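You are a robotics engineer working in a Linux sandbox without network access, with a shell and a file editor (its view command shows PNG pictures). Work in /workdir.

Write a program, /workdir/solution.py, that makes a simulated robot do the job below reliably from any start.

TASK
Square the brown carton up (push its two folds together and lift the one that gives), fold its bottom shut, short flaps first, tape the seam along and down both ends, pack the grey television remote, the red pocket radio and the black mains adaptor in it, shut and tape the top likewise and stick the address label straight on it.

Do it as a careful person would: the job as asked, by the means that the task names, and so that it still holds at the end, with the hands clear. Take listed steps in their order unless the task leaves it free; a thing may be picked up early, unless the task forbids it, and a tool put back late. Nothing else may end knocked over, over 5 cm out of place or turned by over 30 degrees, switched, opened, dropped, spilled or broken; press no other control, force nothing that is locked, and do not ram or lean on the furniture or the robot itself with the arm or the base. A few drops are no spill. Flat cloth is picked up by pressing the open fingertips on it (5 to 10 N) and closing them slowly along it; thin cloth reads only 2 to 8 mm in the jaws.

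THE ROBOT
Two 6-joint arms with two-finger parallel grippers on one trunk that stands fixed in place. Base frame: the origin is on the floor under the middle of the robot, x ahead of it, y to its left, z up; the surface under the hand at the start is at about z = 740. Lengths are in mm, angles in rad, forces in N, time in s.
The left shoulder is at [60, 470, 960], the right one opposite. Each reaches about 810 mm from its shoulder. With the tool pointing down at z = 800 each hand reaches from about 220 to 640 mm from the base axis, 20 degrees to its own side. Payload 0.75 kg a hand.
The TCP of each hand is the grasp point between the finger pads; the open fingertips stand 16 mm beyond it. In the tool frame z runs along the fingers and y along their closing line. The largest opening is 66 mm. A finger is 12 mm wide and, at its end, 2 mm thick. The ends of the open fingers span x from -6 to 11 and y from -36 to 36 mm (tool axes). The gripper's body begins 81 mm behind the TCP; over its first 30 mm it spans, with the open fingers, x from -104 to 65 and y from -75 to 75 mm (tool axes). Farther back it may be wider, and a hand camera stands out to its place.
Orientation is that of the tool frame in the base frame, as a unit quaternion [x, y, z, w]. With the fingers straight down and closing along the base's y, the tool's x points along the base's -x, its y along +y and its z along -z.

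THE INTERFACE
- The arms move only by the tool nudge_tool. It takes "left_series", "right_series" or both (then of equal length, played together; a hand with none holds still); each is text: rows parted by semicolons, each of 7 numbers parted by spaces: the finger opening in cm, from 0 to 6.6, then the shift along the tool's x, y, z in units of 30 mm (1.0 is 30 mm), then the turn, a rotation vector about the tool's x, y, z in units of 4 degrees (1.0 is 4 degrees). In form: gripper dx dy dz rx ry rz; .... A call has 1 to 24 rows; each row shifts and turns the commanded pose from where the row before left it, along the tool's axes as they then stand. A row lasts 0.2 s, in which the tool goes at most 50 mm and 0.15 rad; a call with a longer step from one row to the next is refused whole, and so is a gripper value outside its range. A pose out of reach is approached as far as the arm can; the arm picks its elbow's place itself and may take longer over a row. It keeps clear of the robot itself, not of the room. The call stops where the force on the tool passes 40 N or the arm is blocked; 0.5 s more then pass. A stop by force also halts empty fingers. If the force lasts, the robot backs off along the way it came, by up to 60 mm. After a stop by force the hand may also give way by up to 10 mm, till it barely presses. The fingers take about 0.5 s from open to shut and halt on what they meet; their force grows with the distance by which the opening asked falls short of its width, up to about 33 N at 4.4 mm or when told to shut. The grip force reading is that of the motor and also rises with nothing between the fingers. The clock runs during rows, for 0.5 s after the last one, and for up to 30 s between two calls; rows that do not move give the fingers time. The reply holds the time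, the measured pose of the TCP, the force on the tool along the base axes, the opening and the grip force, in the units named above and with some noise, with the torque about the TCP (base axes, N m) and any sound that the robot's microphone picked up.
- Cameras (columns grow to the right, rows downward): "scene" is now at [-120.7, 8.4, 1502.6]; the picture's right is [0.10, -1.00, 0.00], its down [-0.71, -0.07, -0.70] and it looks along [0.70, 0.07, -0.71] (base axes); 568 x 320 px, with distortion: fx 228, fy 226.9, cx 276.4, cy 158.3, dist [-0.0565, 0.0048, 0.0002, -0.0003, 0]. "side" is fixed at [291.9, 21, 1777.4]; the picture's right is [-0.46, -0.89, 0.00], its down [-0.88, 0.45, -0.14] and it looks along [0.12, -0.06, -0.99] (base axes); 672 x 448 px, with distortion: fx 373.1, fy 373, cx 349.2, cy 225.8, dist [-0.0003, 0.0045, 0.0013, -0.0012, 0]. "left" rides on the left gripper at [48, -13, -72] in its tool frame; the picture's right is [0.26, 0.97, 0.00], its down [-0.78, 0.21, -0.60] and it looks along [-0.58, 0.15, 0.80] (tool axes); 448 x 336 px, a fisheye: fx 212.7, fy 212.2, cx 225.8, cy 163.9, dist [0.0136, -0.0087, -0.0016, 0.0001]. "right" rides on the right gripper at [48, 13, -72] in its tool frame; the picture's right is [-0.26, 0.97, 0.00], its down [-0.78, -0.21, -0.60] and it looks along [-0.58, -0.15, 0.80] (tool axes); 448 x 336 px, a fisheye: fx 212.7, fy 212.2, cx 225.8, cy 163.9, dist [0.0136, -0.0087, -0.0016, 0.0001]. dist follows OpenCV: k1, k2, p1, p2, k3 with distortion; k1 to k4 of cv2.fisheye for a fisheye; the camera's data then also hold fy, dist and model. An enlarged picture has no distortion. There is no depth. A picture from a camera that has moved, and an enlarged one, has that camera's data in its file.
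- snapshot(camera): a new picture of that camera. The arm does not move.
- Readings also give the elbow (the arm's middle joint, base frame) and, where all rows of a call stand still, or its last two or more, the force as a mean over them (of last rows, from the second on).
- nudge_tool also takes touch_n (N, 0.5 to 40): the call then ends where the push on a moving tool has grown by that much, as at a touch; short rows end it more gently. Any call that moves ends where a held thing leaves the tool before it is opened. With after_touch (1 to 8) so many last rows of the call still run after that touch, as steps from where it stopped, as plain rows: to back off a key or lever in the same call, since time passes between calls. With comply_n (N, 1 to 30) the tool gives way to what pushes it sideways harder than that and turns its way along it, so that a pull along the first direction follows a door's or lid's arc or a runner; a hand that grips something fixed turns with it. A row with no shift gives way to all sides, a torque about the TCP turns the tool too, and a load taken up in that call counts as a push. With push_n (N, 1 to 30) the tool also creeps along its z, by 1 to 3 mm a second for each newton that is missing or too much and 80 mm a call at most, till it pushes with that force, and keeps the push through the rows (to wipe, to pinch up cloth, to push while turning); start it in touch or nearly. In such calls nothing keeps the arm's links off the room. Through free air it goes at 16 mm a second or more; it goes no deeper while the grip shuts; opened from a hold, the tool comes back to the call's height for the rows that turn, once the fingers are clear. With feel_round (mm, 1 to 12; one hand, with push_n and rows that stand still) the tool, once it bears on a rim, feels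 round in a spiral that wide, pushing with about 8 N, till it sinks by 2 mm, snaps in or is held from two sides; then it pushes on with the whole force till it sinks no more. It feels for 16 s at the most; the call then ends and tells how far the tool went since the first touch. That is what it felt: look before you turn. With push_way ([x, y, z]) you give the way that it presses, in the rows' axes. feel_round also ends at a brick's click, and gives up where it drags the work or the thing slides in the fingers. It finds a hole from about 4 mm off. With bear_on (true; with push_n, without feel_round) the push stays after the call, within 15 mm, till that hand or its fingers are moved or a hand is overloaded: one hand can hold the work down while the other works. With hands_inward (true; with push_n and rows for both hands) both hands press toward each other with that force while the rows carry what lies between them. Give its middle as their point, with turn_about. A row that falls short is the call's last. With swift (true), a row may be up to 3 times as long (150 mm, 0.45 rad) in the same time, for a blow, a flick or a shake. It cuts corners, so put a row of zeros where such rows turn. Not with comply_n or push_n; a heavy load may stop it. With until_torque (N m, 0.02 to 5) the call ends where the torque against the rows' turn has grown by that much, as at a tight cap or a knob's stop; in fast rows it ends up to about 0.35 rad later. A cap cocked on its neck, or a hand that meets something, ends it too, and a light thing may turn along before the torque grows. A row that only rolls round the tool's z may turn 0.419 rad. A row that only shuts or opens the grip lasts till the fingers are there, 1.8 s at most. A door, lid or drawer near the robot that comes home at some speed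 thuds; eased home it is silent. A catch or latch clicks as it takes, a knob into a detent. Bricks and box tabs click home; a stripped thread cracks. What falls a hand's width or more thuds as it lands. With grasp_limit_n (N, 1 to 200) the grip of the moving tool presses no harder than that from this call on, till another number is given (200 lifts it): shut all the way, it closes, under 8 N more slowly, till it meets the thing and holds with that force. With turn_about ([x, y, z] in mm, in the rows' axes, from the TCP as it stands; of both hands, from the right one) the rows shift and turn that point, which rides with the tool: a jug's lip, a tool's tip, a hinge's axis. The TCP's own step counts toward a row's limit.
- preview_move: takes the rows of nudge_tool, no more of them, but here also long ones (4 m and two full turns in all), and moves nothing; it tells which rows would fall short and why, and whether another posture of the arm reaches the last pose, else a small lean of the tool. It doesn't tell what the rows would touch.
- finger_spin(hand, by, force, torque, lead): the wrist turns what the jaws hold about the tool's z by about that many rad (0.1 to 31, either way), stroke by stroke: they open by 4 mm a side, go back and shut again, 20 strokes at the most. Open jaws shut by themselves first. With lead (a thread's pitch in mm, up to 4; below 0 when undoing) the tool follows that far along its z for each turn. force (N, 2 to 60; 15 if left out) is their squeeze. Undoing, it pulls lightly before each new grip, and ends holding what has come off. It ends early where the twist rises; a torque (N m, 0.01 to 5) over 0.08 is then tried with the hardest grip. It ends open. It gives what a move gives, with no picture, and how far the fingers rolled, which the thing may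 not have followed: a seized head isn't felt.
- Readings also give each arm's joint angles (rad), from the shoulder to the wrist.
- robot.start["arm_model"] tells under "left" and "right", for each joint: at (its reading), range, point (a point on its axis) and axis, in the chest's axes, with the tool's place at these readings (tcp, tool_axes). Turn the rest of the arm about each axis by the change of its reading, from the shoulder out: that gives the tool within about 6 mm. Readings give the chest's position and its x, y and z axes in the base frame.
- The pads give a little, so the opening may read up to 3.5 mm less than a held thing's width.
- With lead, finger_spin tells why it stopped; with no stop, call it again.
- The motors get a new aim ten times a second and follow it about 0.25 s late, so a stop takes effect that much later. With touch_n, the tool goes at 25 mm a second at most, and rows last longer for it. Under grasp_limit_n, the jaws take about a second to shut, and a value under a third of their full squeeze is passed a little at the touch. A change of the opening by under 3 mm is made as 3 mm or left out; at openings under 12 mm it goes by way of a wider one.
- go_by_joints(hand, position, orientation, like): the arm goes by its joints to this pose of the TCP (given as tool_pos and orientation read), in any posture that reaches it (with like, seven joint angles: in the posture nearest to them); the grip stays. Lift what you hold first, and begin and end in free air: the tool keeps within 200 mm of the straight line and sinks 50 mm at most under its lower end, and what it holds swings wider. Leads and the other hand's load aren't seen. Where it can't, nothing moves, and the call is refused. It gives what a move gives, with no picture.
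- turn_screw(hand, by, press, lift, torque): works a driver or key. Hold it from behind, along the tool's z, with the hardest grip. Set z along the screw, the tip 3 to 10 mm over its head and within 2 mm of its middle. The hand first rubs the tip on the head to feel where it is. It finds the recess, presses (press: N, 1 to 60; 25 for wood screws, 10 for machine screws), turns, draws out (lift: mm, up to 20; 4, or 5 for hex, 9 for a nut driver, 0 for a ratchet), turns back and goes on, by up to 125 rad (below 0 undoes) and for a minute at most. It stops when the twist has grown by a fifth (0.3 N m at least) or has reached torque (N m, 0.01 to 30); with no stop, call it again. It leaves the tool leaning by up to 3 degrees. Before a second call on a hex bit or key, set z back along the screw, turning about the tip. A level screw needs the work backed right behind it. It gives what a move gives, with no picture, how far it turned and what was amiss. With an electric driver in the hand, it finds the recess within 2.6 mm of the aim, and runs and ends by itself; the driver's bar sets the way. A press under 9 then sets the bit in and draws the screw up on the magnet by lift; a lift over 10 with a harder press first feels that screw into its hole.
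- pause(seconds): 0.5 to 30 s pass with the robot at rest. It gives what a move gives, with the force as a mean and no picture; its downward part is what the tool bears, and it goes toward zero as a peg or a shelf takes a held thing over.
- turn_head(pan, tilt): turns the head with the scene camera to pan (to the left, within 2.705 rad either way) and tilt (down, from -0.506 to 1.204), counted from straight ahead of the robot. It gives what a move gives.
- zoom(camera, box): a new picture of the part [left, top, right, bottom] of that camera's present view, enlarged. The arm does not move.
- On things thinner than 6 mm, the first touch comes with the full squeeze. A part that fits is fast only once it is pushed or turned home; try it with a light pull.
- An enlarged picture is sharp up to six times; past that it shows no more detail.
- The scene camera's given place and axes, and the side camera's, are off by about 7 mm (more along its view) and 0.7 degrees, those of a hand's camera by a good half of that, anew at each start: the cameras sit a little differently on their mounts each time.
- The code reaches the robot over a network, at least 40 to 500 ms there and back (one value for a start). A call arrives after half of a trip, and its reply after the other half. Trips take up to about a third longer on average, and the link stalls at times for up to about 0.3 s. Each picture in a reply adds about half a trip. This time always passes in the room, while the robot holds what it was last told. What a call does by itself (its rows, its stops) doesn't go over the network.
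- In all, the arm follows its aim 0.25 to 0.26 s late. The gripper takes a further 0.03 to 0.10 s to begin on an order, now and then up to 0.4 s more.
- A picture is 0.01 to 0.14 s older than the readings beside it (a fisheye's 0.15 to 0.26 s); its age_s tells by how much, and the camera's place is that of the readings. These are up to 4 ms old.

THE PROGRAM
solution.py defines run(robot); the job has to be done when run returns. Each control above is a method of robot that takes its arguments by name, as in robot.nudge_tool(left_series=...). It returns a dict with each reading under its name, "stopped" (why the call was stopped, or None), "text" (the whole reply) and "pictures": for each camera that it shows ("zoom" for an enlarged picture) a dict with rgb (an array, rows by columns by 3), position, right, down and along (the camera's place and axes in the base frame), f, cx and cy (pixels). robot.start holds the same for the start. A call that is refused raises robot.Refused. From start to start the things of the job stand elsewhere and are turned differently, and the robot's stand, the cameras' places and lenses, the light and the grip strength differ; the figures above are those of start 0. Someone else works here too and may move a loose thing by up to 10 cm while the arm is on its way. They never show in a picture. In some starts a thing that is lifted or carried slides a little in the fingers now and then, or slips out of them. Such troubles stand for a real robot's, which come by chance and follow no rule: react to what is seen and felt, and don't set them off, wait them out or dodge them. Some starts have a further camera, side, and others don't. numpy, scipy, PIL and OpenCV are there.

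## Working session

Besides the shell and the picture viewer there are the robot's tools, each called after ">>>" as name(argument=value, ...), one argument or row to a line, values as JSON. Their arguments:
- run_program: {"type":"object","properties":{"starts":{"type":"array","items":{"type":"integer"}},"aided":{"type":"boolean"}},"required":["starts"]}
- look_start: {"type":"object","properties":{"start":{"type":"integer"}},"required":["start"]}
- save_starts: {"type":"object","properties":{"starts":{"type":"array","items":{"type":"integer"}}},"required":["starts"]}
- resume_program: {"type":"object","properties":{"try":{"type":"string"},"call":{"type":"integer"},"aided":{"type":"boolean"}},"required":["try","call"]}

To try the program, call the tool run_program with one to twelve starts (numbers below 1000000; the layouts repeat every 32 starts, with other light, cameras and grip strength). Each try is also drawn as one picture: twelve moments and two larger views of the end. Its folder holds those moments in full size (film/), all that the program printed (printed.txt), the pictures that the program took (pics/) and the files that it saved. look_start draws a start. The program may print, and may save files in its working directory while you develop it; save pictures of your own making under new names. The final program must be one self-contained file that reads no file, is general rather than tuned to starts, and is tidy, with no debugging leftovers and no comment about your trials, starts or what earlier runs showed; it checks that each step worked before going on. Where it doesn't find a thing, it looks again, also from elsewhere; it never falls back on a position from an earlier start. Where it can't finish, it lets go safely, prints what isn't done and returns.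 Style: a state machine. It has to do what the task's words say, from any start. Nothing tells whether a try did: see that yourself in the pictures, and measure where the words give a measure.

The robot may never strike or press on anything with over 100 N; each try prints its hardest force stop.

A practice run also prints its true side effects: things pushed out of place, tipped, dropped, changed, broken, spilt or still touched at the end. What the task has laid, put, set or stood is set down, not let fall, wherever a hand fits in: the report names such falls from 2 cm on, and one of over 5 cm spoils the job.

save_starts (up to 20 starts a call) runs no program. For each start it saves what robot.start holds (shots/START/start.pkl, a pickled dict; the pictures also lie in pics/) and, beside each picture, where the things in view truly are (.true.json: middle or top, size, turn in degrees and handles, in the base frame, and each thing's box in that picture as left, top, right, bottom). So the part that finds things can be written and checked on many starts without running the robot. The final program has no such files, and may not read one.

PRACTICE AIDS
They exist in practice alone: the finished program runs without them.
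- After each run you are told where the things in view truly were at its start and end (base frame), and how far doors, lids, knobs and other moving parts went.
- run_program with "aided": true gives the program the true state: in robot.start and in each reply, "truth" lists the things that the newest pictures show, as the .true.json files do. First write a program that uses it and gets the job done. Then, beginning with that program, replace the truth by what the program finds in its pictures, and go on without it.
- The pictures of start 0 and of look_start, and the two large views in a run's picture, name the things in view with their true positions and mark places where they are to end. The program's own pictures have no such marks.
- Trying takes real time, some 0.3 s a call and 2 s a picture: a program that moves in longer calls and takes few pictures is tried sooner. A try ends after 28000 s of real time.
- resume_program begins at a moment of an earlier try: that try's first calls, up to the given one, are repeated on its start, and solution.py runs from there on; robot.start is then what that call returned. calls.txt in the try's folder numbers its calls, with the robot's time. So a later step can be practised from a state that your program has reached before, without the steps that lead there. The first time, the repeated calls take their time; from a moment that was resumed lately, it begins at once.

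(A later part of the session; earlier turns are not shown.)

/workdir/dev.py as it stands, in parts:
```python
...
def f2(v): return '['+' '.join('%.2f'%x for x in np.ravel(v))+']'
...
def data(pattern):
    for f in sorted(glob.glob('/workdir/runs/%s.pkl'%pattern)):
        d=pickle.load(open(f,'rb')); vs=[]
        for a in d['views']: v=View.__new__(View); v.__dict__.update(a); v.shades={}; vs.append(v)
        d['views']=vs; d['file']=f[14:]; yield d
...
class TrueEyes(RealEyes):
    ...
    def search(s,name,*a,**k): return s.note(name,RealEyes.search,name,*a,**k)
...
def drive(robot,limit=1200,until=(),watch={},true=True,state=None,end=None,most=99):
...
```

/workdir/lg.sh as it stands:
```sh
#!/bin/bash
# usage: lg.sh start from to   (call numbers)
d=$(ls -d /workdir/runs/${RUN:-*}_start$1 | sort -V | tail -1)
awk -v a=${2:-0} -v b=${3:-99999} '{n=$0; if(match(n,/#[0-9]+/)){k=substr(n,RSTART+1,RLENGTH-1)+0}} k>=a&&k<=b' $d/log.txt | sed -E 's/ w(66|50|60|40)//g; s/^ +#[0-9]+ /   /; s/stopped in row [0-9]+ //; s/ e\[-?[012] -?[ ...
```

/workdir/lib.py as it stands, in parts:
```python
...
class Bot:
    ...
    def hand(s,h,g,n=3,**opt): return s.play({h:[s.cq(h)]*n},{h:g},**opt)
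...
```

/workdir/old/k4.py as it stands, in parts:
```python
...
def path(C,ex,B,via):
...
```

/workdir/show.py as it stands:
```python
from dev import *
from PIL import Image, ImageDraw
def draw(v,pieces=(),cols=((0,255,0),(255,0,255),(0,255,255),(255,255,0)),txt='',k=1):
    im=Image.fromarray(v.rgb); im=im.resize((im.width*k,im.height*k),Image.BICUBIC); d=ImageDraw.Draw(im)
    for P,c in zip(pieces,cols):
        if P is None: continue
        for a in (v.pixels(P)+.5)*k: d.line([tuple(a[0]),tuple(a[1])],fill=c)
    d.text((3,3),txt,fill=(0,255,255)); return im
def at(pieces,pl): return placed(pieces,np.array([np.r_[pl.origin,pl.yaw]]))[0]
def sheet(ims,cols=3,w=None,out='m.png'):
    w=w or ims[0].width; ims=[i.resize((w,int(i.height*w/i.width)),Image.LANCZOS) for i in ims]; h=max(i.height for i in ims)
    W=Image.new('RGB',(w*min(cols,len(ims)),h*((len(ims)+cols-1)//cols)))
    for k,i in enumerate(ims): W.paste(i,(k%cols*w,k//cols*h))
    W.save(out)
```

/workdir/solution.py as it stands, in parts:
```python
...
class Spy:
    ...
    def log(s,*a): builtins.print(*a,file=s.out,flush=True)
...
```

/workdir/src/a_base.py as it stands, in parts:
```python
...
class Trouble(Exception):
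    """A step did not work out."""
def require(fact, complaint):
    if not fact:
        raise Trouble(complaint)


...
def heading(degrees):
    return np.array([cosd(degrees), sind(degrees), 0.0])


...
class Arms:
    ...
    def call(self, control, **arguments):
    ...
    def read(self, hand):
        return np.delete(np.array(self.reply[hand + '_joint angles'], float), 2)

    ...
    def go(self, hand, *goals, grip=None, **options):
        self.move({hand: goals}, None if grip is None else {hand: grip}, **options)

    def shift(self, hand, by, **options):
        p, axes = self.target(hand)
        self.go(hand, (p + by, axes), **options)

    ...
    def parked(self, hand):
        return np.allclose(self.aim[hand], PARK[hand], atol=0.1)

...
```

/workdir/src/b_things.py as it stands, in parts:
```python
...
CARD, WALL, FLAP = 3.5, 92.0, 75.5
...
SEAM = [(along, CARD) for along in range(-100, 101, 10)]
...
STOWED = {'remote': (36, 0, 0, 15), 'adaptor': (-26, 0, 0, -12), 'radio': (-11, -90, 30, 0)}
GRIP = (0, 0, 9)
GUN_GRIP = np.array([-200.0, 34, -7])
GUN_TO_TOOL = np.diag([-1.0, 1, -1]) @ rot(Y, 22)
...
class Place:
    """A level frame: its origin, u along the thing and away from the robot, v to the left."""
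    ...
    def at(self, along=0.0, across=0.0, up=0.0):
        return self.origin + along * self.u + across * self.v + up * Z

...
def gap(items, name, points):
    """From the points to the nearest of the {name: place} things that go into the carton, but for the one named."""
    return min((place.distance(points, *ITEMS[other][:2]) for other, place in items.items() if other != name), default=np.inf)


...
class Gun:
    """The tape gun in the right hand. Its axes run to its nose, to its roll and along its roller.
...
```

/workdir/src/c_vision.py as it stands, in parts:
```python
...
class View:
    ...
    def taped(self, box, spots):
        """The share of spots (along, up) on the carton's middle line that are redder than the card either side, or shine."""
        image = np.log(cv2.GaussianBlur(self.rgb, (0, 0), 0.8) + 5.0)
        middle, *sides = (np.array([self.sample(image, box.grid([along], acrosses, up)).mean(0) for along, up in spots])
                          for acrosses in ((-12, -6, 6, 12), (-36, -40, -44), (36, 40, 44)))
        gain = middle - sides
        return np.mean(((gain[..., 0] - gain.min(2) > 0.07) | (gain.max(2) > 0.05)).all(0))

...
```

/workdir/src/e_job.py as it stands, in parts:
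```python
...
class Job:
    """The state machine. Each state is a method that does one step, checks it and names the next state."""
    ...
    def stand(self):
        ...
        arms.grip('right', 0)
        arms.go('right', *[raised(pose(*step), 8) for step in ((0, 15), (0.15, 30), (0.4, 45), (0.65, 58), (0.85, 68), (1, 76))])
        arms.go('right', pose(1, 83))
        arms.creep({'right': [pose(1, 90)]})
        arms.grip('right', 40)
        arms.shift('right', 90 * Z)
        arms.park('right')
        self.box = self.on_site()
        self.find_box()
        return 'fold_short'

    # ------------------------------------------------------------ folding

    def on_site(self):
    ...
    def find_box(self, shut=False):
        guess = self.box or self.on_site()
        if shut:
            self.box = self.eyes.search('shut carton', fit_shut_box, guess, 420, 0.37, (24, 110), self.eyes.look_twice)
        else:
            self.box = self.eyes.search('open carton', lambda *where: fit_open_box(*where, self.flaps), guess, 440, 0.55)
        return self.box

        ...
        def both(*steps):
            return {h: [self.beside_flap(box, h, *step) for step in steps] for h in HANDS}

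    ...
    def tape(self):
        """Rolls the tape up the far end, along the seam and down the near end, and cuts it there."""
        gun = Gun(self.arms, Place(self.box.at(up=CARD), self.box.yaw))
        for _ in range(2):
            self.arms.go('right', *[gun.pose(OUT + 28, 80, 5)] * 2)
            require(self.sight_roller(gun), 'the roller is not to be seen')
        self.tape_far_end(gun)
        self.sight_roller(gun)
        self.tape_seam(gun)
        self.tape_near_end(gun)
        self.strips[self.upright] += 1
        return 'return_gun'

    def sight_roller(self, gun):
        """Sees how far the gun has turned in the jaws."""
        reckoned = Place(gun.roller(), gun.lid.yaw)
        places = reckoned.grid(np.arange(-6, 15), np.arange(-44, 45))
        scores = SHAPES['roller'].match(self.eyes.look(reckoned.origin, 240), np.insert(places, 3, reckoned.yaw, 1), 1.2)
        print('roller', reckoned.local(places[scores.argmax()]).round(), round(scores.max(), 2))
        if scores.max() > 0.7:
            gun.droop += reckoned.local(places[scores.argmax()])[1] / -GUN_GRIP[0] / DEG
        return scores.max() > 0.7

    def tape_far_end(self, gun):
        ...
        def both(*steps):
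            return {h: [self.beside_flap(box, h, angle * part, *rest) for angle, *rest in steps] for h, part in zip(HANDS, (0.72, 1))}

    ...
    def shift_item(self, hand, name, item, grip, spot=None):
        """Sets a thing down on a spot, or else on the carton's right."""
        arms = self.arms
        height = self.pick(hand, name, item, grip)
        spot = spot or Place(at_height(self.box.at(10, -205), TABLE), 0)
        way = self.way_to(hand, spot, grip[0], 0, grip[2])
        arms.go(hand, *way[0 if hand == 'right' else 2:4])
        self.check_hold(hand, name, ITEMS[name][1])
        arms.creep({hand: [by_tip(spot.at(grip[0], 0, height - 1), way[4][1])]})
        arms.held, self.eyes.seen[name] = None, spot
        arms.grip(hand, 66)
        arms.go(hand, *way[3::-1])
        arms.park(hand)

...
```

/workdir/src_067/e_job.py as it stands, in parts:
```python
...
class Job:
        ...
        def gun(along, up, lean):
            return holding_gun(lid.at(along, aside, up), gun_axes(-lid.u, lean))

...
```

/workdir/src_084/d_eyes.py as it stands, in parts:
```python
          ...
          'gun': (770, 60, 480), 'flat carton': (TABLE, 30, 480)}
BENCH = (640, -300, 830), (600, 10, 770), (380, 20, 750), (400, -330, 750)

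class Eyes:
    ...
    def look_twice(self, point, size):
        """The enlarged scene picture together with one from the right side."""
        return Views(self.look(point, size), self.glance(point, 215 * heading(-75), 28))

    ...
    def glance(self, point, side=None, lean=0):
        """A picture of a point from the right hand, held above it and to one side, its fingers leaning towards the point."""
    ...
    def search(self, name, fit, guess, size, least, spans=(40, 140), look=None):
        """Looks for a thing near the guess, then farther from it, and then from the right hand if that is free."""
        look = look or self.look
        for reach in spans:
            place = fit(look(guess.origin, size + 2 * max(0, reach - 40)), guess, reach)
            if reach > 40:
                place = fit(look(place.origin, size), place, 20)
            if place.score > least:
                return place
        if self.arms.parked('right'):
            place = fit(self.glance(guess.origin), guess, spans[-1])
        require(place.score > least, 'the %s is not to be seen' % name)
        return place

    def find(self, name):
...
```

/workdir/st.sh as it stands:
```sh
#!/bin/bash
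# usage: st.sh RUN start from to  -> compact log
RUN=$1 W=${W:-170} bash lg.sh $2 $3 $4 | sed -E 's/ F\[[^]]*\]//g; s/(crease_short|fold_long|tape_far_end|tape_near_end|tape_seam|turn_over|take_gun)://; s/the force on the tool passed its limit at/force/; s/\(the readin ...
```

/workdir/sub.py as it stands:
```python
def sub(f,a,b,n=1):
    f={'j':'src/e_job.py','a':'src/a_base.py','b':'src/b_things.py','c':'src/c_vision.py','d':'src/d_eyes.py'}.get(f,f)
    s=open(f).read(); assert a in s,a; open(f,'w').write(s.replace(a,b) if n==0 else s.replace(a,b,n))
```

```bash
cd /workdir && cat > tab2.py <<'E'
import re,glob,sys
for f in sorted(glob.glob('runs/0[678]*_start*/log.txt'))[-400:]:
    t=open(f).read()
    for m in re.finditer(r'== tape call(.*?)== return_gun',t,re.S):
        b=m.group(1)
        L=[l for l in b.split('\n') if ('tape_seam' in l or 'tape_near' in l) and 'gun[' in l]
        if len(L)<5: continue
        r=re.findall(r'roller \[([^\]]*)\] ([\d.]+)',b)
        o=[]
        for l in L:
            g=re.search(r'gun\[([^\]]*)\]',l).group(1).split(); k=re.search(r'\|R\[([^\]]*)\]',l).group(1).split()
            o.append('%s:%s>%s'%(k[0],k[1],g[1]))
        print(f[5:8],f[14:17],' '.join('%d(%s)'%(float(a.split()[1]),s[1:]) for a,s in r),'|',' '.join(o[1::2][:9]))
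E
python3 tab2.py | tail -32 | cut -c1-170
```

```text
078 73/ 16(.81) 0(.82) 2(.78) | 99:3>22 32:2>6 -50:1>-14 -97:0>-23 -133:-0>-26 -128:2>-25 -129:1>-23 -132:2>-16 -132:1>-16
078 74/ 9(.9) 0(.87) 10(.83) | 101:1>-1 53:1>-0 -13:5>-6 -94:1>-10 -133:-2>-13 -127:0>-5 -131:1>-3 -132:-0>-3 -132:1>-0
078 74/ 12(.88) 1(.86) 2(.79) | 99:0>19 51:2>13 -11:2>4 -96:-1>-6 -132:-2>-12 -126:-1>-5 -130:1>-1 -131:-0>1 -130:-0>2
078 78/ 14(.81) 0(.85) 6(.86) | 100:-1>-3 53:0>-5 -11:2>-11 -97:1>-9 -132:-3>-16 -126:-1>-8 -129:-2>-7 -130:-1>-6 -130:-1>-4
078 80/ 13(.89) 1(.87) 6(.85) | 101:1>-3 54:3>-3 -10:3>-2 -93:1>-4 -133:-3>-8 -130:-1>-8 -131:-2>-8 -131:-0>-7 -132:-2>-7
078 80/ 7(.89) 0(.88) 15(.86) | 105:-0>-7 57:1>-2 -7:3>-7 -91:2>-9 -132:0>-11 -131:4>-11 -131:2>-12 -132:4>-12 -131:4>-8
078 85/ 8(.85) 0(.87) 8(.79) | 102:-1>-6 53:2>-4 -9:2>-12 -98:2>-10 -132:-3>-14 -127:-0>-9 -128:-2>-10 -130:-1>-8 -128:-1>-8
079 70/ 13(.85) 0(.88) 6(.85) | 102:3>-3 52:4>-2 -8:9>0 -95:7>-3 -132:9>2 -128:11>-1 -132:11>-1 -131:10>-0 -131:10>1
080 101 10(.84) 1(.86) 6(.87) | 99:0>-1 97:3>-1 50:2>-3 -10:8>-4 -97:10>-3 -132:10>-4 -129:12>-5 -132:12>-2 -132:11>-3
080 101 9(.84) 2(.86) 9(.61) | 102:-0>8 56:1>9 -8:9>11 -93:12>9 -133:10>4 -131:12>6 -130:10>7 -131:14>9 -131:15>11
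080 102 13(.88) 1(.87) 5(.77) | 101:2>-1 99:2>-1 33:4>-1 -49:11>0 -137:5>-6 -125:8>-3 -131:12>-2 -130:9>-3 -130:11>-0
080 102 12(.83) 1(.86) 6(.82) | 103:1>-0 101:3>-2 34:3>-2 -46:11>-1 -135:8>-4 -124:10>-1 -131:13>-5 -132:11>-7 -132:12>-7
080 105 2(.91) 0(.9) 4(.76) | 100:-1>-4 53:-0>-12 33:1>-13 -48:9>-12 -138:5>-15 -125:9>-12 -129:9>-16 -132:11>-14 -133:11>-10
080 105 4(.86) 0(.86) 3(.84) | 101:1>3 36:1>0 -50:11>3 -93:12>1 -134:10>-2 -130:10>-14 -133:10>-14 -132:10>-13 -134:11>-10
080 106 23(.84) 2(.85) 8(.71) | 99:1>2 51:2>3 -9:8>10 -96:11>11 -132:8>5 -127:9>10 -130:9>12 -132:9>14 -131:11>16
080 106 22(.85) 2(.85) 5(.67) | 100:0>7 54:3>8 -10:8>10 -96:12>12 -132:8>6 -126:8>4 -130:8>6 -131:8>7 -133:10>9
080 106 24(.83) 2(.84) 4(.79) | 102:-1>-8 55:1>-6 -8:8>2 -93:10>6 -134:7>3 -127:10>5 -132:9>8 -134:9>11 -133:11>12
080 110 14(.86) 1(.86) 4(.85) | 100:1>-2 52:3>-4 -10:7>-5 -97:10>-4 -132:7>-9 -131:8>-8 -130:8>-12 -130:8>-12 -131:9>-9
080 111 9(.88) 0(.9) 4(.69) | 99:2>5 53:2>-1 -10:10>-8 -97:11>-9 -133:9>-8 -130:11>-9 -128:10>-7 -130:11>-3 -134:11>-3
080 111 5(.87) 0(.89) 7(.8) | 101:1>-2 54:2>-6 -8:9>-9 -95:10>-10 -132:10>-11 -130:13>-10 -131:13>-10 -133:13>-9 -130:12>-3
080 112 11(.89) 1(.88) 11(.83) | 100:1>-2 54:1>-3 -8:8>1 -93:10>2 -131:9>0 -129:11>2 -129:12>2 -131:11>2 -130:11>1
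080 112 11(.85) 1(.88) 9(.82) | 104:-0>-12 103:2>-11 36:3>-9 -44:9>-5 -133:3>-11 -125:10>-3 -131:12>-2 -132:13>-2 -132:12>0
080 117 2(.88) 0(.88) 2(.82) | 104:0>-5 106:2>-3 108:3>-4 32:4>-10 -43:12>-5 -138:6>-6 -124:9>-4 -128:10>-5 -131:10>-5
080 117 6(.85) 0(.84) 3(.81) | 108:-2>-1 111:1>1 112:3>-1 87:4>-2 14:8>19 -55:8>-6 -98:8>-13 -133:6>-22 -123:11>-16
080 119 2(.86) 1(.87) 7(.73) | 107:-0>-3 109:1>-6 34:2>-16 -42:12>-13 -135:9>-15 -127:8>-16 -128:8>-19 -132:9>-21 -132:9>-20
080 119 -1(.85) 0(.85) 3(.85) | 105:-0>-1 57:2>-5 -5:10>-5 -91:13>-2 -132:9>-6 -130:11>-9 -131:12>-12 -134:12>-12 -134:11>-11
080 96/ 12(.88) 2(.87) 6(.83) | 100:-1>-8 54:0>-5 -10:8>1 -94:11>4 -133:8>-1 -130:9>-2 -129:8>-3 -131:8>-1 -130:9>-1
080 96/ 10(.84) 1(.82) 4(.75) | 103:-2>-20 57:1>-14 -8:7>-7 -46:11>-3 -134:6>-1 -126:9>-2 -123:9>-7 -122:7>-16 -121:10>-16
080 98/ 11(.88) 0(.92) 4(.8) | 99:-0>-1 53:2>-2 -10:8>-9 -95:8>-11 -131:10>-10 -131:12>-11 -130:8>-14 -130:10>-13 -132:11>-13
080 98/ 8(.86) 1(.85) 10(.82) | 101:-1>-6 54:0>-6 -8:9>-3 -91:8>-3 -131:11>3 -130:14>0 -130:14>2 -133:16>3 -130:22>1
080 99/ 3(.92) 1(.92) 4(.55) | 107:1>4 105:1>-1 35:4>-11 -44:16>-5 -137:13>-4 -125:10>-10 -128:10>-15 -133:9>-16 -132:10>-15
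080 99/ 6(.91) 1(.89) 8(.84) 15(.84) 2(.9) 2(.84) | 112:-1>-3 118:3>-3 100:-1>-3 99:2>-4 32:1>-7 -50:10>-12 -138:4>-19 -127:11>-10 -131:12>-12
```

```bash
cd /workdir && cp -r src src_089 && cat > ed1.py <<'E'
from sub import sub
sub('j',"""                self.find_box()
        return height
""","""                self.find_box()
        else:
            arms.shift(hand, OVER_THINGS)
        return height
""")
sub('j',"""        arms.go(hand, *way[0 if hand == 'right' else 2:4])
""","""        arms.go(hand, *(way[:2] if hand == 'right' else [(way[2][0] + OVER_THINGS, way[2][1])]), *way[2:4])
""")
sub('b',"""GRIP = (0, 0, 9)
""","""GRIP, OVER_THINGS = (0, 0, 9), 35 * Z
""")
sub('j',"""            require(self.sight_roller(gun), 'the roller is not to be seen')
        self.tape_far_end(gun)
        self.sight_roller(gun)
""","""            require(self.sight_roller(gun, np.arange(-44, 45), 0.7), 'the roller is not to be seen')
        self.tape_far_end(gun)
        self.sight_roller(gun, np.arange(-4, 16), 0.5)
""")
sub('j',"""    def sight_roller(self, gun):""","""    def sight_roller(self, gun, acrosses, least):""")
sub('j',"""np.arange(-6, 15), np.arange(-44, 45))""","""np.arange(-6, 17), acrosses)""")
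sub('j',"""        if scores.max() > 0.7:
            gun.droop""","""        if scores.max() > least:
            gun.droop""")
sub('j',"""        return scores.max() > 0.7""","""        return scores.max() > least""")
sub('d',"""        if self.arms.parked('right'):
            place = fit(self.glance(guess.origin), guess, spans[-1])
        require(place.score > least, 'the %s is not to be seen' % name)
        return place
""","""        for stand in ((), FROM_THE_RIGHT) if self.arms.parked('right') else ():
            place = fit(self.glance(guess.origin, *stand), guess, spans[-1])
            if place.score > least:
                return place
        raise Trouble('the %s is not to be seen' % name)
""")
sub('d',"""self.glance(point, 215 * heading(-75), 28))""","""self.glance(point, *FROM_THE_RIGHT))""")
sub('d',"""BENCH = (""","""FROM_THE_RIGHT = 215 * heading(-75), 28
BENCH = (""")
E
python3 ed1.py; sed -n 75,135p dev.py | cut -c1-240; cat stub.sh
```

```text
GUNS=[]; _gi=Gun.__init__
def gi(s,*a):
    _gi(s,*a)
    if sys._getframe(1).f_code.co_name=='tape': GUNS.append(s)
Gun.__init__=gi
def play(self,paths,*a,**k):
    r=_play(self,paths,*a,**k); S=self.robot
    fr=[f for f in traceback.extract_stack() if f.filename.endswith('job.py')]
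    fr=[f for f in fr if f.name not in('creep','roll','bear')] or fr
    tag='%s:%d'%(fr[-1].name,fr[-1].lineno) if fr else '?'
    S.rep(tag,list(paths))
    w=S.watch.get(S.job.state)
    if w: S.look(self.tip(list(paths)[-1]) if len(w)>2 else S.job.site.at(up=100),*w[:2])
    return r
Arms.play=play
NAMES={'remote':'grey television remote','radio':'red pocket radio','adaptor':'black mains adaptor'}
RealEyes=Eyes
def keep(S,kind,views,**k):
    for v in views: v.slopes={}; v.shades={}
    os.makedirs('data',exist_ok=True)
    pickle.dump(dict(kind=kind,views=[{a:b for a,b in v.__dict__.items()} for v in views],truth=S.truth,t=S.t,state=S.job.state,upright=S.job.upright,site=S.job.site and (S.job.site.origin,S.job.site.yaw),
        poses={h:S.job.arms.pose(h) for h in HANDS},gauge=np.zeros(3) if S.job.eyes.gauge is None else S.job.eyes.gauge,start=S.no,**k),open('data/%03d_%s.pkl'%(S.n,kind),'wb'))
def data(pattern):
    for f in sorted(glob.glob('/workdir/runs/%s.pkl'%pattern)):
        d=pickle.load(open(f,'rb')); vs=[]
        for a in d['views']: v=View.__new__(View); v.__dict__.update(a); v.shades={}; vs.append(v)
        d['views']=vs; d['file']=f[14:]; yield d
def true_place(T,k):
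    if k in ITEMS: t=T[NAMES[k]]; return t,Place(at_height(t['centre'],TABLE),wrap(t['yaw']+90,180))
    if k=='label': t=T['address label']; return t,Place(at_height(t['centre'],815),t['yaw']+90)
    if k=='gun': t=T['red tape gun']; return t,Place(at_height(np.array(t['centre'])+rot(Z,t['yaw'])@[30,8,1],770),t['yaw'])
    if k=='fallen gun': t=T['red tape gun']; return t,Place(at_height(np.array(t['centre'])+rot(Z,t['yaw'])@[30,0,1],TABLE),t['yaw'])
    c=T['inside']; y=c['yaw']+90
    if k=='flat carton': return c,Place(at_height(np.array(c['top'])+40*heading(y)-76.5*heading(y+90),TABLE),y)
    if k=='opened carton': return c,Place(at_height(np.array(c['top'])+40*heading(y),TABLE),y)
    return c,Place(at_height(c['top'],TABLE),wrap(c['yaw'],180))
class TrueEyes(RealEyes):
    """The real eyes, with a log and a store of their pictures."""
    def __init__(s,arms): RealEyes.__init__(s,arms); s.S=arms.robot; s.v=[]; s.gauge=None
    def snapshot(s,c): v=RealEyes.snapshot(s,c); s.v.append(v); return v
    def look(s,*a): v=RealEyes.look(s,*a); s.v.append(v); return v
    def calibrate(s): RealEyes.calibrate(s); s.v=[]; s.S.log('offsets',f1(s.errors['left'][6:]/DEG),f1(s.errors['right'][6:]/DEG))
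    def flush(s,kind,p=None):
        if s.v: keep(s.S,kind.replace(' ','-'),s.v,place=p and p.__dict__,box=s.S.job.box and s.S.job.box.__dict__,flaps=s.S.job.flaps)
        s.v=[]
    def note(s,name,f,*a,**k):
        s.flush('misc'); p=None
        try: p=f(s,*a,**k); return p
        finally:
            n=len(s.v); s.flush(name,p); t='  #%d see %s (%d)'%(s.S.n,name,n)
            if p:
                t+=' %s y%.0f s%.2f'%(f0(p.origin[:2]),p.yaw,p.score)+(' '+f0(p.flaps) if hasattr(p,'flaps') else '')+(' lean%d'%p.lean if hasattr(p,'lean') else '')+(' rest%s'%(p.rest,) if hasattr(p,'rest') else '')
                try:
                    c,T=true_place(s.S.truth,name)
                    if s.gauge is None: s.gauge=p.origin-T.origin; t+=' gauge'+f0(s.gauge)
                    t+=' err%s %.1f'%(f0((p.origin-T.origin-s.gauge)[:2]),wrap(p.yaw-T.yaw,180))+('' if c['t']>s.S.t-4 else ' old')
                except KeyError: pass
            s.S.log(t)
    def search(s,name,*a,**k): return s.note(name,RealEyes.search,name,*a,**k)
    def confirm(s,name,hand): return s.note(name,RealEyes.confirm,name,hand)
def peek(j,hand,target,pos,zoom=None):
#!/bin/bash
# usage: stub.sh "args of drive"
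printf "import sys; sys.path.insert(0,'/workdir')\nfrom dev import *\ndef run(robot):\n    drive(robot,%s)\n" "$1" > /workdir/solution.py
```

```bash
cd /workdir && cat > solution.py <<'E'
import sys; sys.path.insert(0,'/workdir')
from dev import *
_b=Gun.bearing
def b(s,*a):
    r=_b(s,*a); s.arms.robot.log('      F %.1f tw %.0f grip %.0f q%s'%(r,s.twist,s.arms.reply['right_grip_force'],f2(s.arms.aim['right']))); return r
Gun.bearing=b
def run(robot):
    drive(robot,900,until=('take_label','fold_long'),most=14)
E
```

```text
(no output)
```

>>> resume_program(
  try="089_start204",
  call=537,
  aided=true,
)

```text
start 204: the program ran to its end; ended at 1233 s after 79 calls; force stops 0; side effects: none; picture: runs/090_start204/film.png
truly, at the start (base frame, mm): brown carton middle [466.0, -95.0, 742.0], turned -84.0 degrees; grey television remote middle [357.0, 114.0, 750.0], turned -92.0 degrees; brown carton inside top [426.0, -99.0, 818.0], turned -84.0 degrees; red pocket radio middle [337.0, 37.0, 754.0], turned -86.0 degrees; black mains adaptor middle [541.0, 74.0, 755.0], turned -116.0 degrees; address label middle [625.0, -92.0, 815.0], turned -83.0 degrees; brown carton back bottom flap middle [398.0, -253.0, 751.0], turned to 0.0 degrees (shut 90.0, open 0.0); brown carton right bottom flap middle [406.0, -287.0, 744.0], turned to -0.0 degrees (shut 90.0, open 0.0); brown carton back wall middle [482.0, -244.0, 751.0], turned to 178.0 degrees (shut 90.0, open 0.0); brown carton front bottom flap middle [382.0, -104.0, 742.0], turned to 0.0 degrees (shut 90.0, open 0.0); brown carton left bottom flap middle [382.0, -68.0, 748.0], turned to 0.0 degrees (shut 90.0, open 0.0); brown carton back top flap middle [565.0, -235.0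, 751.0], turned to 0.0 degrees (shut 90.0, open 0.0); brown carton left wall middle [462.0, -60.0, 748.0], turned to 2.0 degrees (shut 90.0, open 0.0); brown carton front top flap middle [549.0, -86.0, 742.0], turned to 0.0 degrees (shut 90.0, open 0.0); brown carton left top flap middle [541.0, -51.0, 748.0], turned to 0.0 degrees (shut 90.0, open 0.0); red tape gun middle [445.0, -516.0, 769.0], turned 10.0 degrees
truly, at the end (base frame, mm): brown carton middle [384.0, -112.0, 787.0], turned -12.0 degrees; grey television remote middle [378.0, -149.0, 757.0], turned -99.0 degrees; brown carton inside top [368.0, -187.0, 748.0], turned -12.0 degrees; red pocket radio middle [373.0, -196.0, 789.0], turned 168.0 degrees; black mains adaptor middle [362.0, -210.0, 760.0], turned -102.0 degrees; address label middle [625.0, -92.0, 815.0], turned -83.0 degrees; red tape gun middle [457.0, -511.0, 769.0], turned 9.0 degrees; brown carton back top flap middle [361.0, -225.0, 833.0], turned to 90.2 degrees (shut 90.0, open 0.0); brown carton back wall middle [353.0, -263.0, 787.0], turned to 90.6 degrees (shut 90.0, open 0.0); brown carton right top flap middle [441.0, -203.0, 829.0], turned to 90.0 degrees (shut 90.0, open 0.0); brown carton left top flap middle [297.0, -172.0, 829.0], turned to 90.0 degrees (shut 90.0, open 0.0)
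truly, parts that move: brown carton back bottom flap turns from 90 (shut) to 0 (open) degrees: 0 at the start, -7 to 90.5 on the way, 90 at the end; brown carton right bottom flap turns from 90 (shut) to 0 (open) degrees: -0 at the start, -0 to 149.5 on the way, 89.7 at the end; brown carton back wall turns from 90 (shut) to 0 (open) degrees: 178 at the start, 45 to 178 on the way, 90.6 at the end; brown carton front bottom flap turns from 90 (shut) to 0 (open) degrees: 0 at the start, 0 to 90.5 on the way, 90 at the end; brown carton left bottom flap turns from 90 (shut) to 0 (open) degrees: 0 at the start, -0.1 to 151.2 on the way, 89.7 at the end; brown carton back top flap turns from 90 (shut) to 0 (open) degrees: 0 at the start, -53.6 to 90.3 on the way, 90.2 at the end; brown carton left wall turns from 90 (shut) to 0 (open) degrees: 2 at the start, 2 to 135 on the way, 89.4 at the end; brown carton front top flap turns from 90 (shut) to 0 (open) degrees: 0 at the start, -31 to 90.3 on the way, 90.3 at the end
```

```bash
cd /workdir; W=150 ./st.sh 090 204 547 620 | grep -v "|L" | sed -E 's/ \|\|.*//' | awk '/486|489|49[0-9]|5[0-3][0-9] |F |heard|>>/' | cut -c1-130 | head -90
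```

```text
   >> roller [ 2. 18.  0.] 0.81
   >> roller [2. 1. 0.] 0.88
#554 486 gun[127 1 -53] a-0 b-0 T0.07 d0 |R[123 2 -53] e[-0 2 -6] w22
      F -0.2 tw 0 grip 22 q[0.15 0.71 1.68 2.04 1.53 0.78]
#555 486 gun[125 1 -51] a-0 b-0 T-0.17 d0 |R[123 1 -53] e[2 0 -5] w22
      F 1.1 tw 0 grip 22 q[0.15 0.69 1.71 2.05 1.54 0.76]
#556 486 gun[127 0 -52] a0 b0 T-0.23 d0 |R[121 1 -52] e[1 0 -3] w22
      F 1.4 tw 0 grip 22 q[0.15 0.69 1.72 2.05 1.54 0.76]
#557 489 gun[127 2 -52] a1 b0 T-0.21 d0 |R[124 1 -53] e[1 -0 -4] w22
      F 1.3 tw 0 grip 22 q[0.15 0.69 1.72 2.05 1.54 0.76]
#558 489 gun[126 4 -53] a-0 b1 T-0.59 d5 |R[127 2 -52] e[1 1 -3] w23
      F 3.3 tw 5 grip 22 q[0.15 0.68 1.73 2.04 1.52 0.85]
#559 489 gun[127 5 -55] a-1 b1 T-0.61 d10 |R[129 1 -54] e[1 1 -4] w24
      F 3.4 tw 10 grip 22 q[0.15 0.67 1.73 2.02 1.51 0.95]
#560 489 gun[127 4 -55] a-2 b1 T-0.77 d15 |R[132 -2 -54] e[3 -2 -4] w25
      F 4.2 tw 15 grip 22 q[0.14 0.66 1.73 2.01 1.50 1.04]
   heard: rip
#561 489 gun[127 4 -54] a-3 b1 T-0.91 d19 |R[136 -0 -53] e[4 -2 -3] w26
      F 5.0 tw 19 grip 22 q[0.14 0.66 1.73 2.01 1.51 1.10]
#562 489 gun[128 2 -54] a-3 b1 T-1.00 d21 |R[137 -1 -53] e[4 -2 -2] w27
      F 5.4 tw 21 grip 22 q[0.14 0.66 1.74 2.01 1.51 1.13]
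   heard: snap, rip
#563 489 gun[127 2 -44] a-3 b1 T-1.02 d21 |R[136 -1 -44] e[4 -2 -5] w27
      F 5.5 tw 21 grip 22 q[0.14 0.63 1.74 2.01 1.50 1.16]
#564 489 gun[126 3 -31] a-3 b1 T-0.92 d21 |R[136 -1 -30] e[4 -3 -4] w27
      F 5.0 tw 21 grip 22 q[0.14 0.61 1.74 2.00 1.49 1.18]
#565 489 gun[127 3 -31] a-3 b1 T-1.03 d22 |R[137 -2 -30] e[3 -3 -3] w27
      F 5.6 tw 22 grip 22 q[0.13 0.60 1.74 2.00 1.49 1.21]
   heard: rip
#566 489 gun[127 0 -22] a-3 b0 T-1.04 d22 |R[135 -2 -20] e[4 -3 -5] w28
      F 5.7 tw 22 grip 22 q[0.13 0.58 1.74 2.00 1.48 1.24]
#567 491 gun[115 8 19] a0 b1 T0.01 d0 |R[115 3 26] e[1 4 -6] w22
   >> roller [2. 7. 0.] 0.69
#569 498 gun[99 0 20] a1 b-1 T-0.07 d0 |R[99 1 28] e[-0 3 -0] w22
   heard: rip
#570 499 gun[91 -2 10] a-1 b-2 T0.51 d0 |R[98 1 15] e[2 -2 9] w22
      F 6.8 tw 0 grip 22 q[0.09 0.58 1.78 2.07 1.54 0.98]
   heard: rip
#571 504 gun[45 1 10] a-3 b-1 T0.46 d0 |R[56 2 13] e[2 -1 8] w22
      F 6.2 tw 0 grip 22 q[0.12 0.49 1.97 2.10 1.57 0.89]
   heard: rip
#572 505 gun[25 -0 10] a-3 b-2 T0.45 d0 |R[36 3 13] e[3 -1 7] w22
   heard: rip
#577 511 gun[-10 9 10] a-1 b-1 T-0.04 d0 |R[-9 10 16] e[2 -0 11] w22
   heard: rip
#578 512 gun[-44 10 10] a0 b-1 T-0.21 d0 |R[-48 11 13] e[3 1 7] w22
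      F 5.2 tw 0 grip 22 q[0.57 0.09 2.69 2.21 1.63 -0.34]
   heard: rip
#579 513 gun[-91 10 10] a1 b-1 T-0.25 d0 |R[-96 11 13] e[1 1 6] w22
      F 5.7 tw 0 grip 22 q[0.78 0.04 2.79 2.40 1.61 -0.42]
   heard: rip
#580 515 gun[-100 10 10] a1 b-1 T-0.20 d0 |R[-106 11 12] e[2 1 6] w22
#581 517 gun[-134 5 -9] a-1 b-1 T0.41 d0 |R[-136 6 -8] w22
#582 521 gun[-130 7 -9] a-1 b-1 T0.38 d0 |R[-132 9 -8] w22
#583 523 gun[-127 10 -14] a-3 b-1 T0.39 d0 |R[-124 11 -7] e[-3 1 1] w22
      F 1.0 tw 0 grip 22 q[1.19 0.26 2.87 2.69 1.74 -1.03]
#584 523 gun[-128 10 -17] a-3 b-1 T0.69 d-5 |R[-126 13 -9] e[-1 3 1] w24
      F 3.3 tw -5 grip 22 q[1.19 0.26 2.88 2.69 1.74 -1.12]
#585 523 gun[-128 13 -18] a-2 b-1 T0.76 d-10 |R[-128 13 -12] w25
      F 3.9 tw -10 grip 21 q[1.18 0.26 2.88 2.68 1.74 -1.21]
#586 523 gun[-128 13 -18] a-1 b-0 T0.95 d-14 |R[-131 11 -15] e[-4 1 -1] w26
      F 5.4 tw -14 grip 22 q[1.18 0.26 2.88 2.68 1.75 -1.29]
#587 523 gun[-129 15 -31] a-1 b0 T0.80 d-14 |R[-131 12 -27] e[-4 1 1] w26
      F 4.2 tw -14 grip 22 q[1.18 0.37 2.87 2.67 1.83 -1.34]
#588 523 gun[-128 19 -30] a-0 b1 T1.01 d-18 |R[-133 13 -29] e[-4 1 1] w27
      F 5.9 tw -18 grip 22 q[1.18 0.37 2.87 2.67 1.84 -1.40]
#589 523 gun[-129 19 -46] a-0 b1 T1.03 d-18 |R[-132 12 -43] e[-4 1 1] w27
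      F 6.0 tw -18 grip 22 q[1.18 0.48 2.85 2.66 1.92 -1.44]
#590 523 gun[-129 19 -56] a-1 b1 T1.00 d-18 |R[-132 12 -53] e[-4 1 7] w27
      F 5.9 tw -18 grip 22 q[1.18 0.59 2.83 2.64 1.99 -1.49]
   heard: snap
#591 526 gun[-129 20 -57] a-1 b2 T0.78 d-18 |R[-131 11 -54] e[-4 1 4] w27
#592 530 gun[-161 9 -68] a-11 b-1 T0.14 d0 |R[-135 11 -42] e[3 2 6] w24
#593 531 gun[-167 5 38] a-10 b-1 T0.26 d0 |R[-144 7 61] e[-2 2 3] w24
#603 return_gun:550 |R[328 -538 1063] e[-1 0 8]
#609 find_box:238 |R[328 -538 1065] e[-1 1 10]
#616 check_tape:563 |R[328 -538 1064] e[-1 0 9]
   >> covered 1.0 0.2 1.0
```

```bash
cd /workdir && cat > t17.py <<'E'
from show import *
for d in data('08[49]_start*/data/*_after-check_tape'):
    if len(d['views'])<2: continue
    box=Place(d['box']['origin'],d['box']['yaw']); front,back=d['views'][-2:]
    if back.camera!='right': continue
    s=lambda v,sp:''.join('#' if v.taped(box,[p]) else '.' for p in sp)
    a,b=s(front,SEAM),s(back,SEAM)
    if '.' in a or '.' in b: print(d['file'][:3],d['file'][9:20],a,b)
E
python3 t17.py; cat > tab3.py <<'E'
import re,glob,sys
for f in sorted(glob.glob('runs/08[49]_start*/log.txt')):
    t=open(f).read()
    for m in re.finditer(r'== tape call(.*?)>> covered ([^\n]*)',t,re.S):
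        b=m.group(1)
        if 'tape_near' not in b: continue
        o='';pend='.'
        for l in b[b.index('tape_seam'):b.index('== return_gun') if '== return_gun' in b else None].split('\n'):
            if 'heard' in l: pend=('S' if 'snap' in l and 'rip' not in l else 'B' if 'snap' in l else 'r')
            elif '|R' in l:
                if 'tape_near' in l and '|' not in o: o+='|'
                o+=pend; pend='.'
        print(f[5:8],f[14:17],o,m.group(2),end=' ;  ')
E
python3 tab3.py | fold -w 200
```

```text
084 161/data/23 ##################### ###############..####
084 161/data/54 ##################### #########.###########
084 163/data/23 ##################### ##############..#####
084 163/data/50 ##################### #########.###########
084 171/data/54 ........############# .........############
084 171/data/64 ##################### .####################
089 197/data/25 ##################### ##########...########
089 197/data/56 ##################### ########..###########
089 202/data/24 ...................## ....................#
089 202/data/34 #####..############## .####################
089 202/data/45 ######..############# #####################
089 202/data/80 ####.################ #####################
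089 207/data/23 ##.################## ##############.######
089 207/data/54 ....################# .....####..##########
089 217/data/32 ............######### ............#########
089 217/data/42 ..........########### ..........###########
089 218/data/23 ###...############### #####################
089 218/data/26 ####..############### #####################
089 218/data/36 ####..############### ##############.######
089 218/data/68 ###...############### #####################
089 218/data/78 ###...############### #####################
089 220/data/22 ##################### #############..######
089 220/data/55 ##################### ########..###########
084 160 .r.rrrrrr.|...rr.r..S.. 1.0 1.0 1.0 ;  084 161 .rrrrrrrr.|.....r.r...S.. 1.0 1.0 1.0 ;  084 161 .r.r.rrr.r.r|.....r.rB..S.. 1.0 1.0 1.0 ;  084 163 .rr.rrr.rr.|.....rr..S.. 1.0 1.0 1.0 ;  084 1
63 .r.rrrr.rr.|...r.r.B..S.. 1.0 1.0 1.0 ;  084 166 .r.rrrrrr.|....rrr...S.. 1.0 1.0 1.0 ;  084 166 .r..rrrrrr.|.....r.rBrS.. 1.0 1.0 1.0 ;  084 167 .r.rrrrr..|.r..rr...S.. 1.0 1.0 1.0 ;  084 167 .r.r
rrrrr.|...rrrB..S.. 1.0 1.0 1.0 ;  084 168 .r.rrrrr..|..r..r..r.S.. 1.0 1.0 1.0 ;  084 168 .r.rrrrrr.|...rr..B.S.. 1.0 1.0 1.0 ;  084 169 .rrrrrr...|..rr..r.S.. 1.0 1.0 1.0 ;  084 169 .rrrrrrr.|...r..
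r.B.S 1.0 1.0 1.0 ;  084 171 .rrrrrrr.|...r..r..S.. 1.0 1.0 1.0 ;  084 171 .r.rrr...S|...r..r..rS.. 0.62 1.0 1.0 ;  084 171 .rrrrrr.r..|......B..S.. 1.0 1.0 1.0 ;  084 173 .r.rrrrr..|...r.r.r...S.. 1.
0 1.0 1.0 ;  084 173 .r.r..rrrrr.|...r.rr...S.. 1.0 1.0 1.0 ;  084 178 .r.rrrrr.r|...rr.r..S.. 1.0 1.0 1.0 ;  084 180 .rr.rrrrr.|....rr....S.. 1.0 1.0 1.0 ;  084 180 .r.rrrrrr.|....r.r..B.S 1.0 1.0 1.
0 ;  084 183 .rrrrrr..|..rr..r..S.. 1.0 1.0 1.0 ;  084 183 .r.rrrrrr.|...r...r..rS.. 1.0 1.0 1.0 ;  089 194 .r.rrrrrr.|...rr.r...S.. 1.0 1.0 1.0 ;  089 196 .r.rrrrrr.|..rr.r...S.. 1.0 1.0 1.0 ;  089 1
97 .r.r.rrrr..|...rr...r.S.. 1.0 1.0 1.0 ;  089 197 .r..rrrrrr.|...r.r...rB.S 1.0 1.0 1.0 ;  089 202 .r..S....|................ 0.1 0.0 1.0 ;  089 202 .r.r.rrrr..|...........S.. 0.9 0.0 1.0 ;  089 202
 .r.rrrrrr.|.r....r...S.. 0.9 1.0 1.0 ;  089 202 .r.rrrrrr.|.....r.B.rS.. 0.95 1.0 1.0 ;  089 204 .rr.rrrrr..|.....r.r..S.. 1.0 1.0 1.0 ;  089 204 .rrrrrrr.|..........S.. 1.0 0.2 1.0 ;  089 204 .rr.rr
r.rr.|.......BBr.S.. 1.0 0.2 1.0 ;  089 204 .rrrr....S|................ 1.0 0.2 1.0 ;  089 206 .r.rrrrr..|..r..r..r.S.. 1.0 1.0 1.0 ;  089 206 .r.rrrrrr.|..rr...rB.S 1.0 1.0 1.0 ;  089 207 .rrrrrrr.|.
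.....rr...S.. 0.95 1.0 1.0 ;  089 207 .rrrrr....|....B..rB.S.. 0.81 1.0 1.0 ;  089 207 .rrrrrrrr.|....r.rrB..S.. 1.0 1.0 1.0 ;  089 216 .rrrrrrr.|...r.rr..S.. 1.0 1.0 1.0 ;  089 217 ...B.r.S..|.......
....... 0.29 0.0 1.0 ;  089 217 ..rrr..S..|.r........S.. 0.43 0.4 1.0 ;  089 217 .r.rrr.S..|..rr......S.. 0.52 1.0 1.0 ;  089 217 .r.r.rrrr..|..r..r...S.. 1.0 1.0 1.0 ;  089 217 .r.rrrrrr.|.r.r....S..
 1.0 1.0 1.0 ;  089 218 .r.rrrrrr.|.....rrr..S.. 0.86 1.0 1.0 ;  089 218 .r.rrrrrr.|....rrr..S.. 0.9 1.0 1.0 ;  089 218 .rrrrrrrr.|...r..r....S.. 0.86 1.0 1.0 ;  089 218 .rrrrr.r..|.........S.. 0.86 1
.0 1.0 ;  089 219 .r.r.rrrrr.|..rr.r....S.. 1.0 1.0 1.0 ;  089 220 .rrrrrr..|...r.r.r..S.. 1.0 1.0 1.0 ;  089 220 .r.rrrr.rr.|...r.r...B.S.. 1.0 1.0 1.0 ;  
```

```bash
cd /workdir && cat > ed2.py <<'E'
from sub import sub
sub('c','''"""The share of spots (along, up) on the carton's middle line that are redder than the card either side, or shine."""''',
 '''"""Which of the spots (along, up) on the carton's middle line are redder than the card either side, or shine."""''')
sub('c',"""        return np.mean(((gain[..., 0] - gain.min(2) > 0.07) | (gain.max(2) > 0.05)).all(0))""","""        return ((gain[..., 0] - gain.min(2) > 0.07) | (gain.max(2) > 0.05)).all(0)""")
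sub('j',"""view.taped(taped, SEAM) > 0.6""","""view.taped(taped, SEAM).mean() > 0.6""")
sub('j','''        """Looks at the seam and the near end from the head, and at the far end from the right hand.

        Glare can hide a spot of tape, so a seam that has been gone over again may show a small gap.
        """
''','''        """Looks at the near end from the head, at the far end from the right hand and, against glare, at the seam from both."""
''')
sub('j',"""        seam, *ends = front.taped(box, SEAM), front.taped(box, near), back.taped(box, far)
        print('covered', round(seam, 2), *ends)
        if min(seam, *ends) > np.clip(1.04 - 0.1 * self.strips[self.upright], 0.7, 0.94):
""","""        seam = np.mean(front.taped(box, SEAM) | back.taped(box, SEAM))
        print('covered', round(seam, 2), front.taped(box, near).mean(), back.taped(box, far).mean())
        if seam > 0.94 and front.taped(box, near).all() and back.taped(box, far).all():
""")
sub('j','''        """Rolls the tape up the far end, along the seam and down the near end, and cuts it there."""
        gun = Gun(self.arms, Place(self.box.at(up=CARD), self.box.yaw))
''','''        """Rolls the tape up the far end, along the seam and down the near end, and cuts it there.

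        Tape that leaves the seam does not stick, so each further strip is aimed a little to one side.
        """
        aside = (0, -7, 7, -12)[self.strips[self.upright] % 4]
        gun = Gun(self.arms, Place(self.box.at(0, aside, CARD), self.box.yaw))
''')
sub('b',"(-35, 12), (8, -1.5)","(-35, 12), (6, -1.5)")
E
python3 ed2.py; grep -n "taped(" src/*.py | cut -c1-150; cat > solution.py <<'E'
import sys; sys.path.insert(0,'/workdir')
from dev import *
_b=Gun.bearing
def b(s,*a):
    r=_b(s,*a); s.arms.robot.log('      F %.1f tw %.0f grip %.1f'%(r,s.twist,s.arms.reply['right_grip_force'])); return r
Gun.bearing=b
_c=Job.check_tape
def c(s):
    r=_c(s)
    return 'fold_long' if s.strips[True]<2 else 'take_label'
Job.check_tape=c
def run(robot):
    drive(robot,900,until=('take_label',),most=14)
E
```

```text
src/c_vision.py:62:    def taped(self, box, spots):
src/e_job.py:566:        seam = np.mean(front.taped(box, SEAM) | back.taped(box, SEAM))
src/e_job.py:567:        print('covered', round(seam, 2), front.taped(box, near).mean(), back.taped(box, far).mean())
src/e_job.py:568:        if seam > 0.94 and front.taped(box, near).all() and back.taped(box, far).all():
src/e_job.py:624:        if view.taped(taped, SEAM).mean() > 0.6 and taped.score > upright.score:
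```

>>> resume_program(
  try="089_start204",
  call=537,
  aided=true,
)

```text
start 204: the program ran to its end; ended at 1104 s after 8 calls; force stops 0; side effects: parcel back top is still touched; parcel front top is still touched; parcel gun is still touched; picture: runs/091_start204/film.png
truly, at the start (base frame, mm): brown carton middle [466.0, -95.0, 742.0], turned -84.0 degrees; grey television remote middle [357.0, 114.0, 750.0], turned -92.0 degrees; brown carton inside top [426.0, -99.0, 818.0], turned -84.0 degrees; red pocket radio middle [337.0, 37.0, 754.0], turned -86.0 degrees; black mains adaptor middle [541.0, 74.0, 755.0], turned -116.0 degrees; address label middle [625.0, -92.0, 815.0], turned -83.0 degrees; brown carton back bottom flap middle [398.0, -253.0, 751.0], turned to 0.0 degrees (shut 90.0, open 0.0); brown carton right bottom flap middle [406.0, -287.0, 744.0], turned to -0.0 degrees (shut 90.0, open 0.0); brown carton back wall middle [482.0, -244.0, 751.0], turned to 178.0 degrees (shut 90.0, open 0.0); brown carton front bottom flap middle [382.0, -104.0, 742.0], turned to 0.0 degrees (shut 90.0, open 0.0); brown carton left bottom flap middle [382.0, -68.0, 748.0], turned to 0.0 degrees (shut 90.0, open 0.0); brown carton back top flap middle [565.0, -235.0, 751.0], turned to 0.0 degrees (shut 90.0, open 0.0); brown carton left wall middle [462.0, -60.0, 748.0], turned to 2.0 degrees (shut 90.0, open 0.0); brown carton front top flap middle [549.0, -86.0, 742.0], turned to 0.0 degrees (shut 90.0, open 0.0); brown carton left top flap middle [541.0, -51.0, 748.0], turned to 0.0 degrees (shut 90.0, open 0.0); red tape gun middle [445.0, -516.0, 769.0], turned 10.0 degrees
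truly, at the end (base frame, mm): brown carton middle [384.0, -112.0, 787.0], turned -12.0 degrees; red pocket radio middle [373.0, -196.0, 789.0], turned 168.0 degrees; address label middle [625.0, -92.0, 815.0], turned -83.0 degrees; brown carton left top flap middle [297.0, -172.0, 829.0], turned to 90.0 degrees (shut 90.0, open 0.0); brown carton front top flap middle [376.0, -150.0, 833.0], turned to 90.3 degrees (shut 90.0, open 0.0); brown carton back top flap middle [361.0, -226.0, 833.0], turned to 90.3 degrees (shut 90.0, open 0.0); brown carton left wall middle [259.0, -164.0, 787.0], turned to 89.4 degrees (shut 90.0, open 0.0); red tape gun middle [463.0, -512.0, 769.0], turned 9.0 degrees; brown carton back wall middle [353.0, -263.0, 787.0], turned to 90.6 degrees (shut 90.0, open 0.0); brown carton front bottom flap middle [376.0, -150.0, 742.0], turned to 90.0 degrees (shut 90.0, open 0.0); brown carton right top flap middle [441.0, -203.0, 829.0], turned to 90.0 degrees (shut 90.0, open 0.0); carton leaflet middle [738.0, -412.0, 873.0], turned -86.0 degrees; label feeder middle [651.0, -89.0, 777.0], turned -83.0 degrees; mug middle [120.0, -860.0, 847.0], turned 110.0 degrees
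truly, parts that move: brown carton back bottom flap turns from 90 (shut) to 0 (open) degrees: 0 at the start, 0 to 90 on the way, 90 at the end; brown carton right bottom flap turns from 90 (shut) to 0 (open) degrees: -0 at the start, -0 to -0 on the way, -0 at the end; brown carton back wall turns from 90 (shut) to 0 (open) degrees: 178 at the start, 90.6 to 178 on the way, 90.6 at the end; brown carton front bottom flap turns from 90 (shut) to 0 (open) degrees: 0 at the start, 0 to 90 on the way, 90 at the end; brown carton left bottom flap turns from 90 (shut) to 0 (open) degrees: 0 at the start, 0 to 0 on the way, 0 at the end; brown carton back top flap turns from 90 (shut) to 0 (open) degrees: 0 at the start, 0 to 90.3 on the way, 90.3 at the end; brown carton left wall turns from 90 (shut) to 0 (open) degrees: 2 at the start, 2 to 89.4 on the way, 89.4 at the end; brown carton front top flap turns from 90 (shut) to 0 (open) degrees: 0 at the start, 0 to 90.3 on the way, 90.3 at the end
```

```bash
cd /workdir && tail -12 runs/091_start204/log.txt | cut -c1-300; sed -n '/^def drive/,$p' dev.py | cut -c1-220 | head -16
```

```text
resumed /workdir/state/090_start204_537.pkl
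== take_gun call 537 t 1092
  #538 see gun (1) [492 -496] y10 s0.89 gauge[4 2 0] err[0 0] -0.3
#539 take_gun:439 |R[403 -534 842] e[2 2 4] F[-13 1 1] w66 || C[384 -112 787] y-12 sq89
#540 take_gun:440 |R[402 -535 811] e[1 2 3] F[4 -0 5] w66
#541 take_gun:441 |R[401 -534 810] e[0 2 2] F[3 0 5] w66
  #542 see gun (1) [493 -496] y10 s0.80 err[2 -1] -0.3
#543 take_gun:445 |R[403 -535 782] e[-0 3 4] F[3 0 5] w66
#544 take_gun:446 |R[401 -538 747] e[-2 -1 -1] F[-14 3 8] w66
Traceback (most recent call last):  File "/workdir/src/e_job.py", line 36, in step  File "/workdir/src/e_job.py", line 447, in take_gunKeyError: 'inside'
def drive(robot,limit=1200,until=(),watch={},true=True,state=None,end=None,most=99):
    S=Spy(robot,limit); S.watch=watch
    if true: NS['Eyes']=TrueEyes
    j=S.job=Job(S)
    if robot.start.get('time_s',0)>0:
        for f in sorted(glob.glob('/workdir/state/*_start%d_*.pkl'%S.no),reverse=True):
            d=pickle.load(open(f,'rb'))
            if abs(d.get('t',d['arms']['reply']['time_s'])-robot.start['time_s'])<2.5 and ('left_joint angles' not in robot.start or np.allclose(d['arms']['reply']['right_joint angles']+d['arms']['reply']['left_joint ang
        else: raise SystemExit('no state %s %s'%(robot.start['time_s'],list(robot.start)))
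        S.log('resumed',f)
        j.arms.__dict__.update(d['arms']); j.__dict__.update(d['job']); j.eyes.__dict__.update(d['eyes']); j.put_back=j.return_gun; S.n=d['n']; S.truth=d['truth']; S.cams=d['cams']; S.t=j.arms.reply['time_s']
    if state: j.state=state
    NS['print']=lambda *a:S.log('  #%d >>'%S.n,*a)
    try:
        for _ in range(100):
            S.dump(); S.log('== %s call %d t %.0f'%(j.state,S.n,S.t))
```

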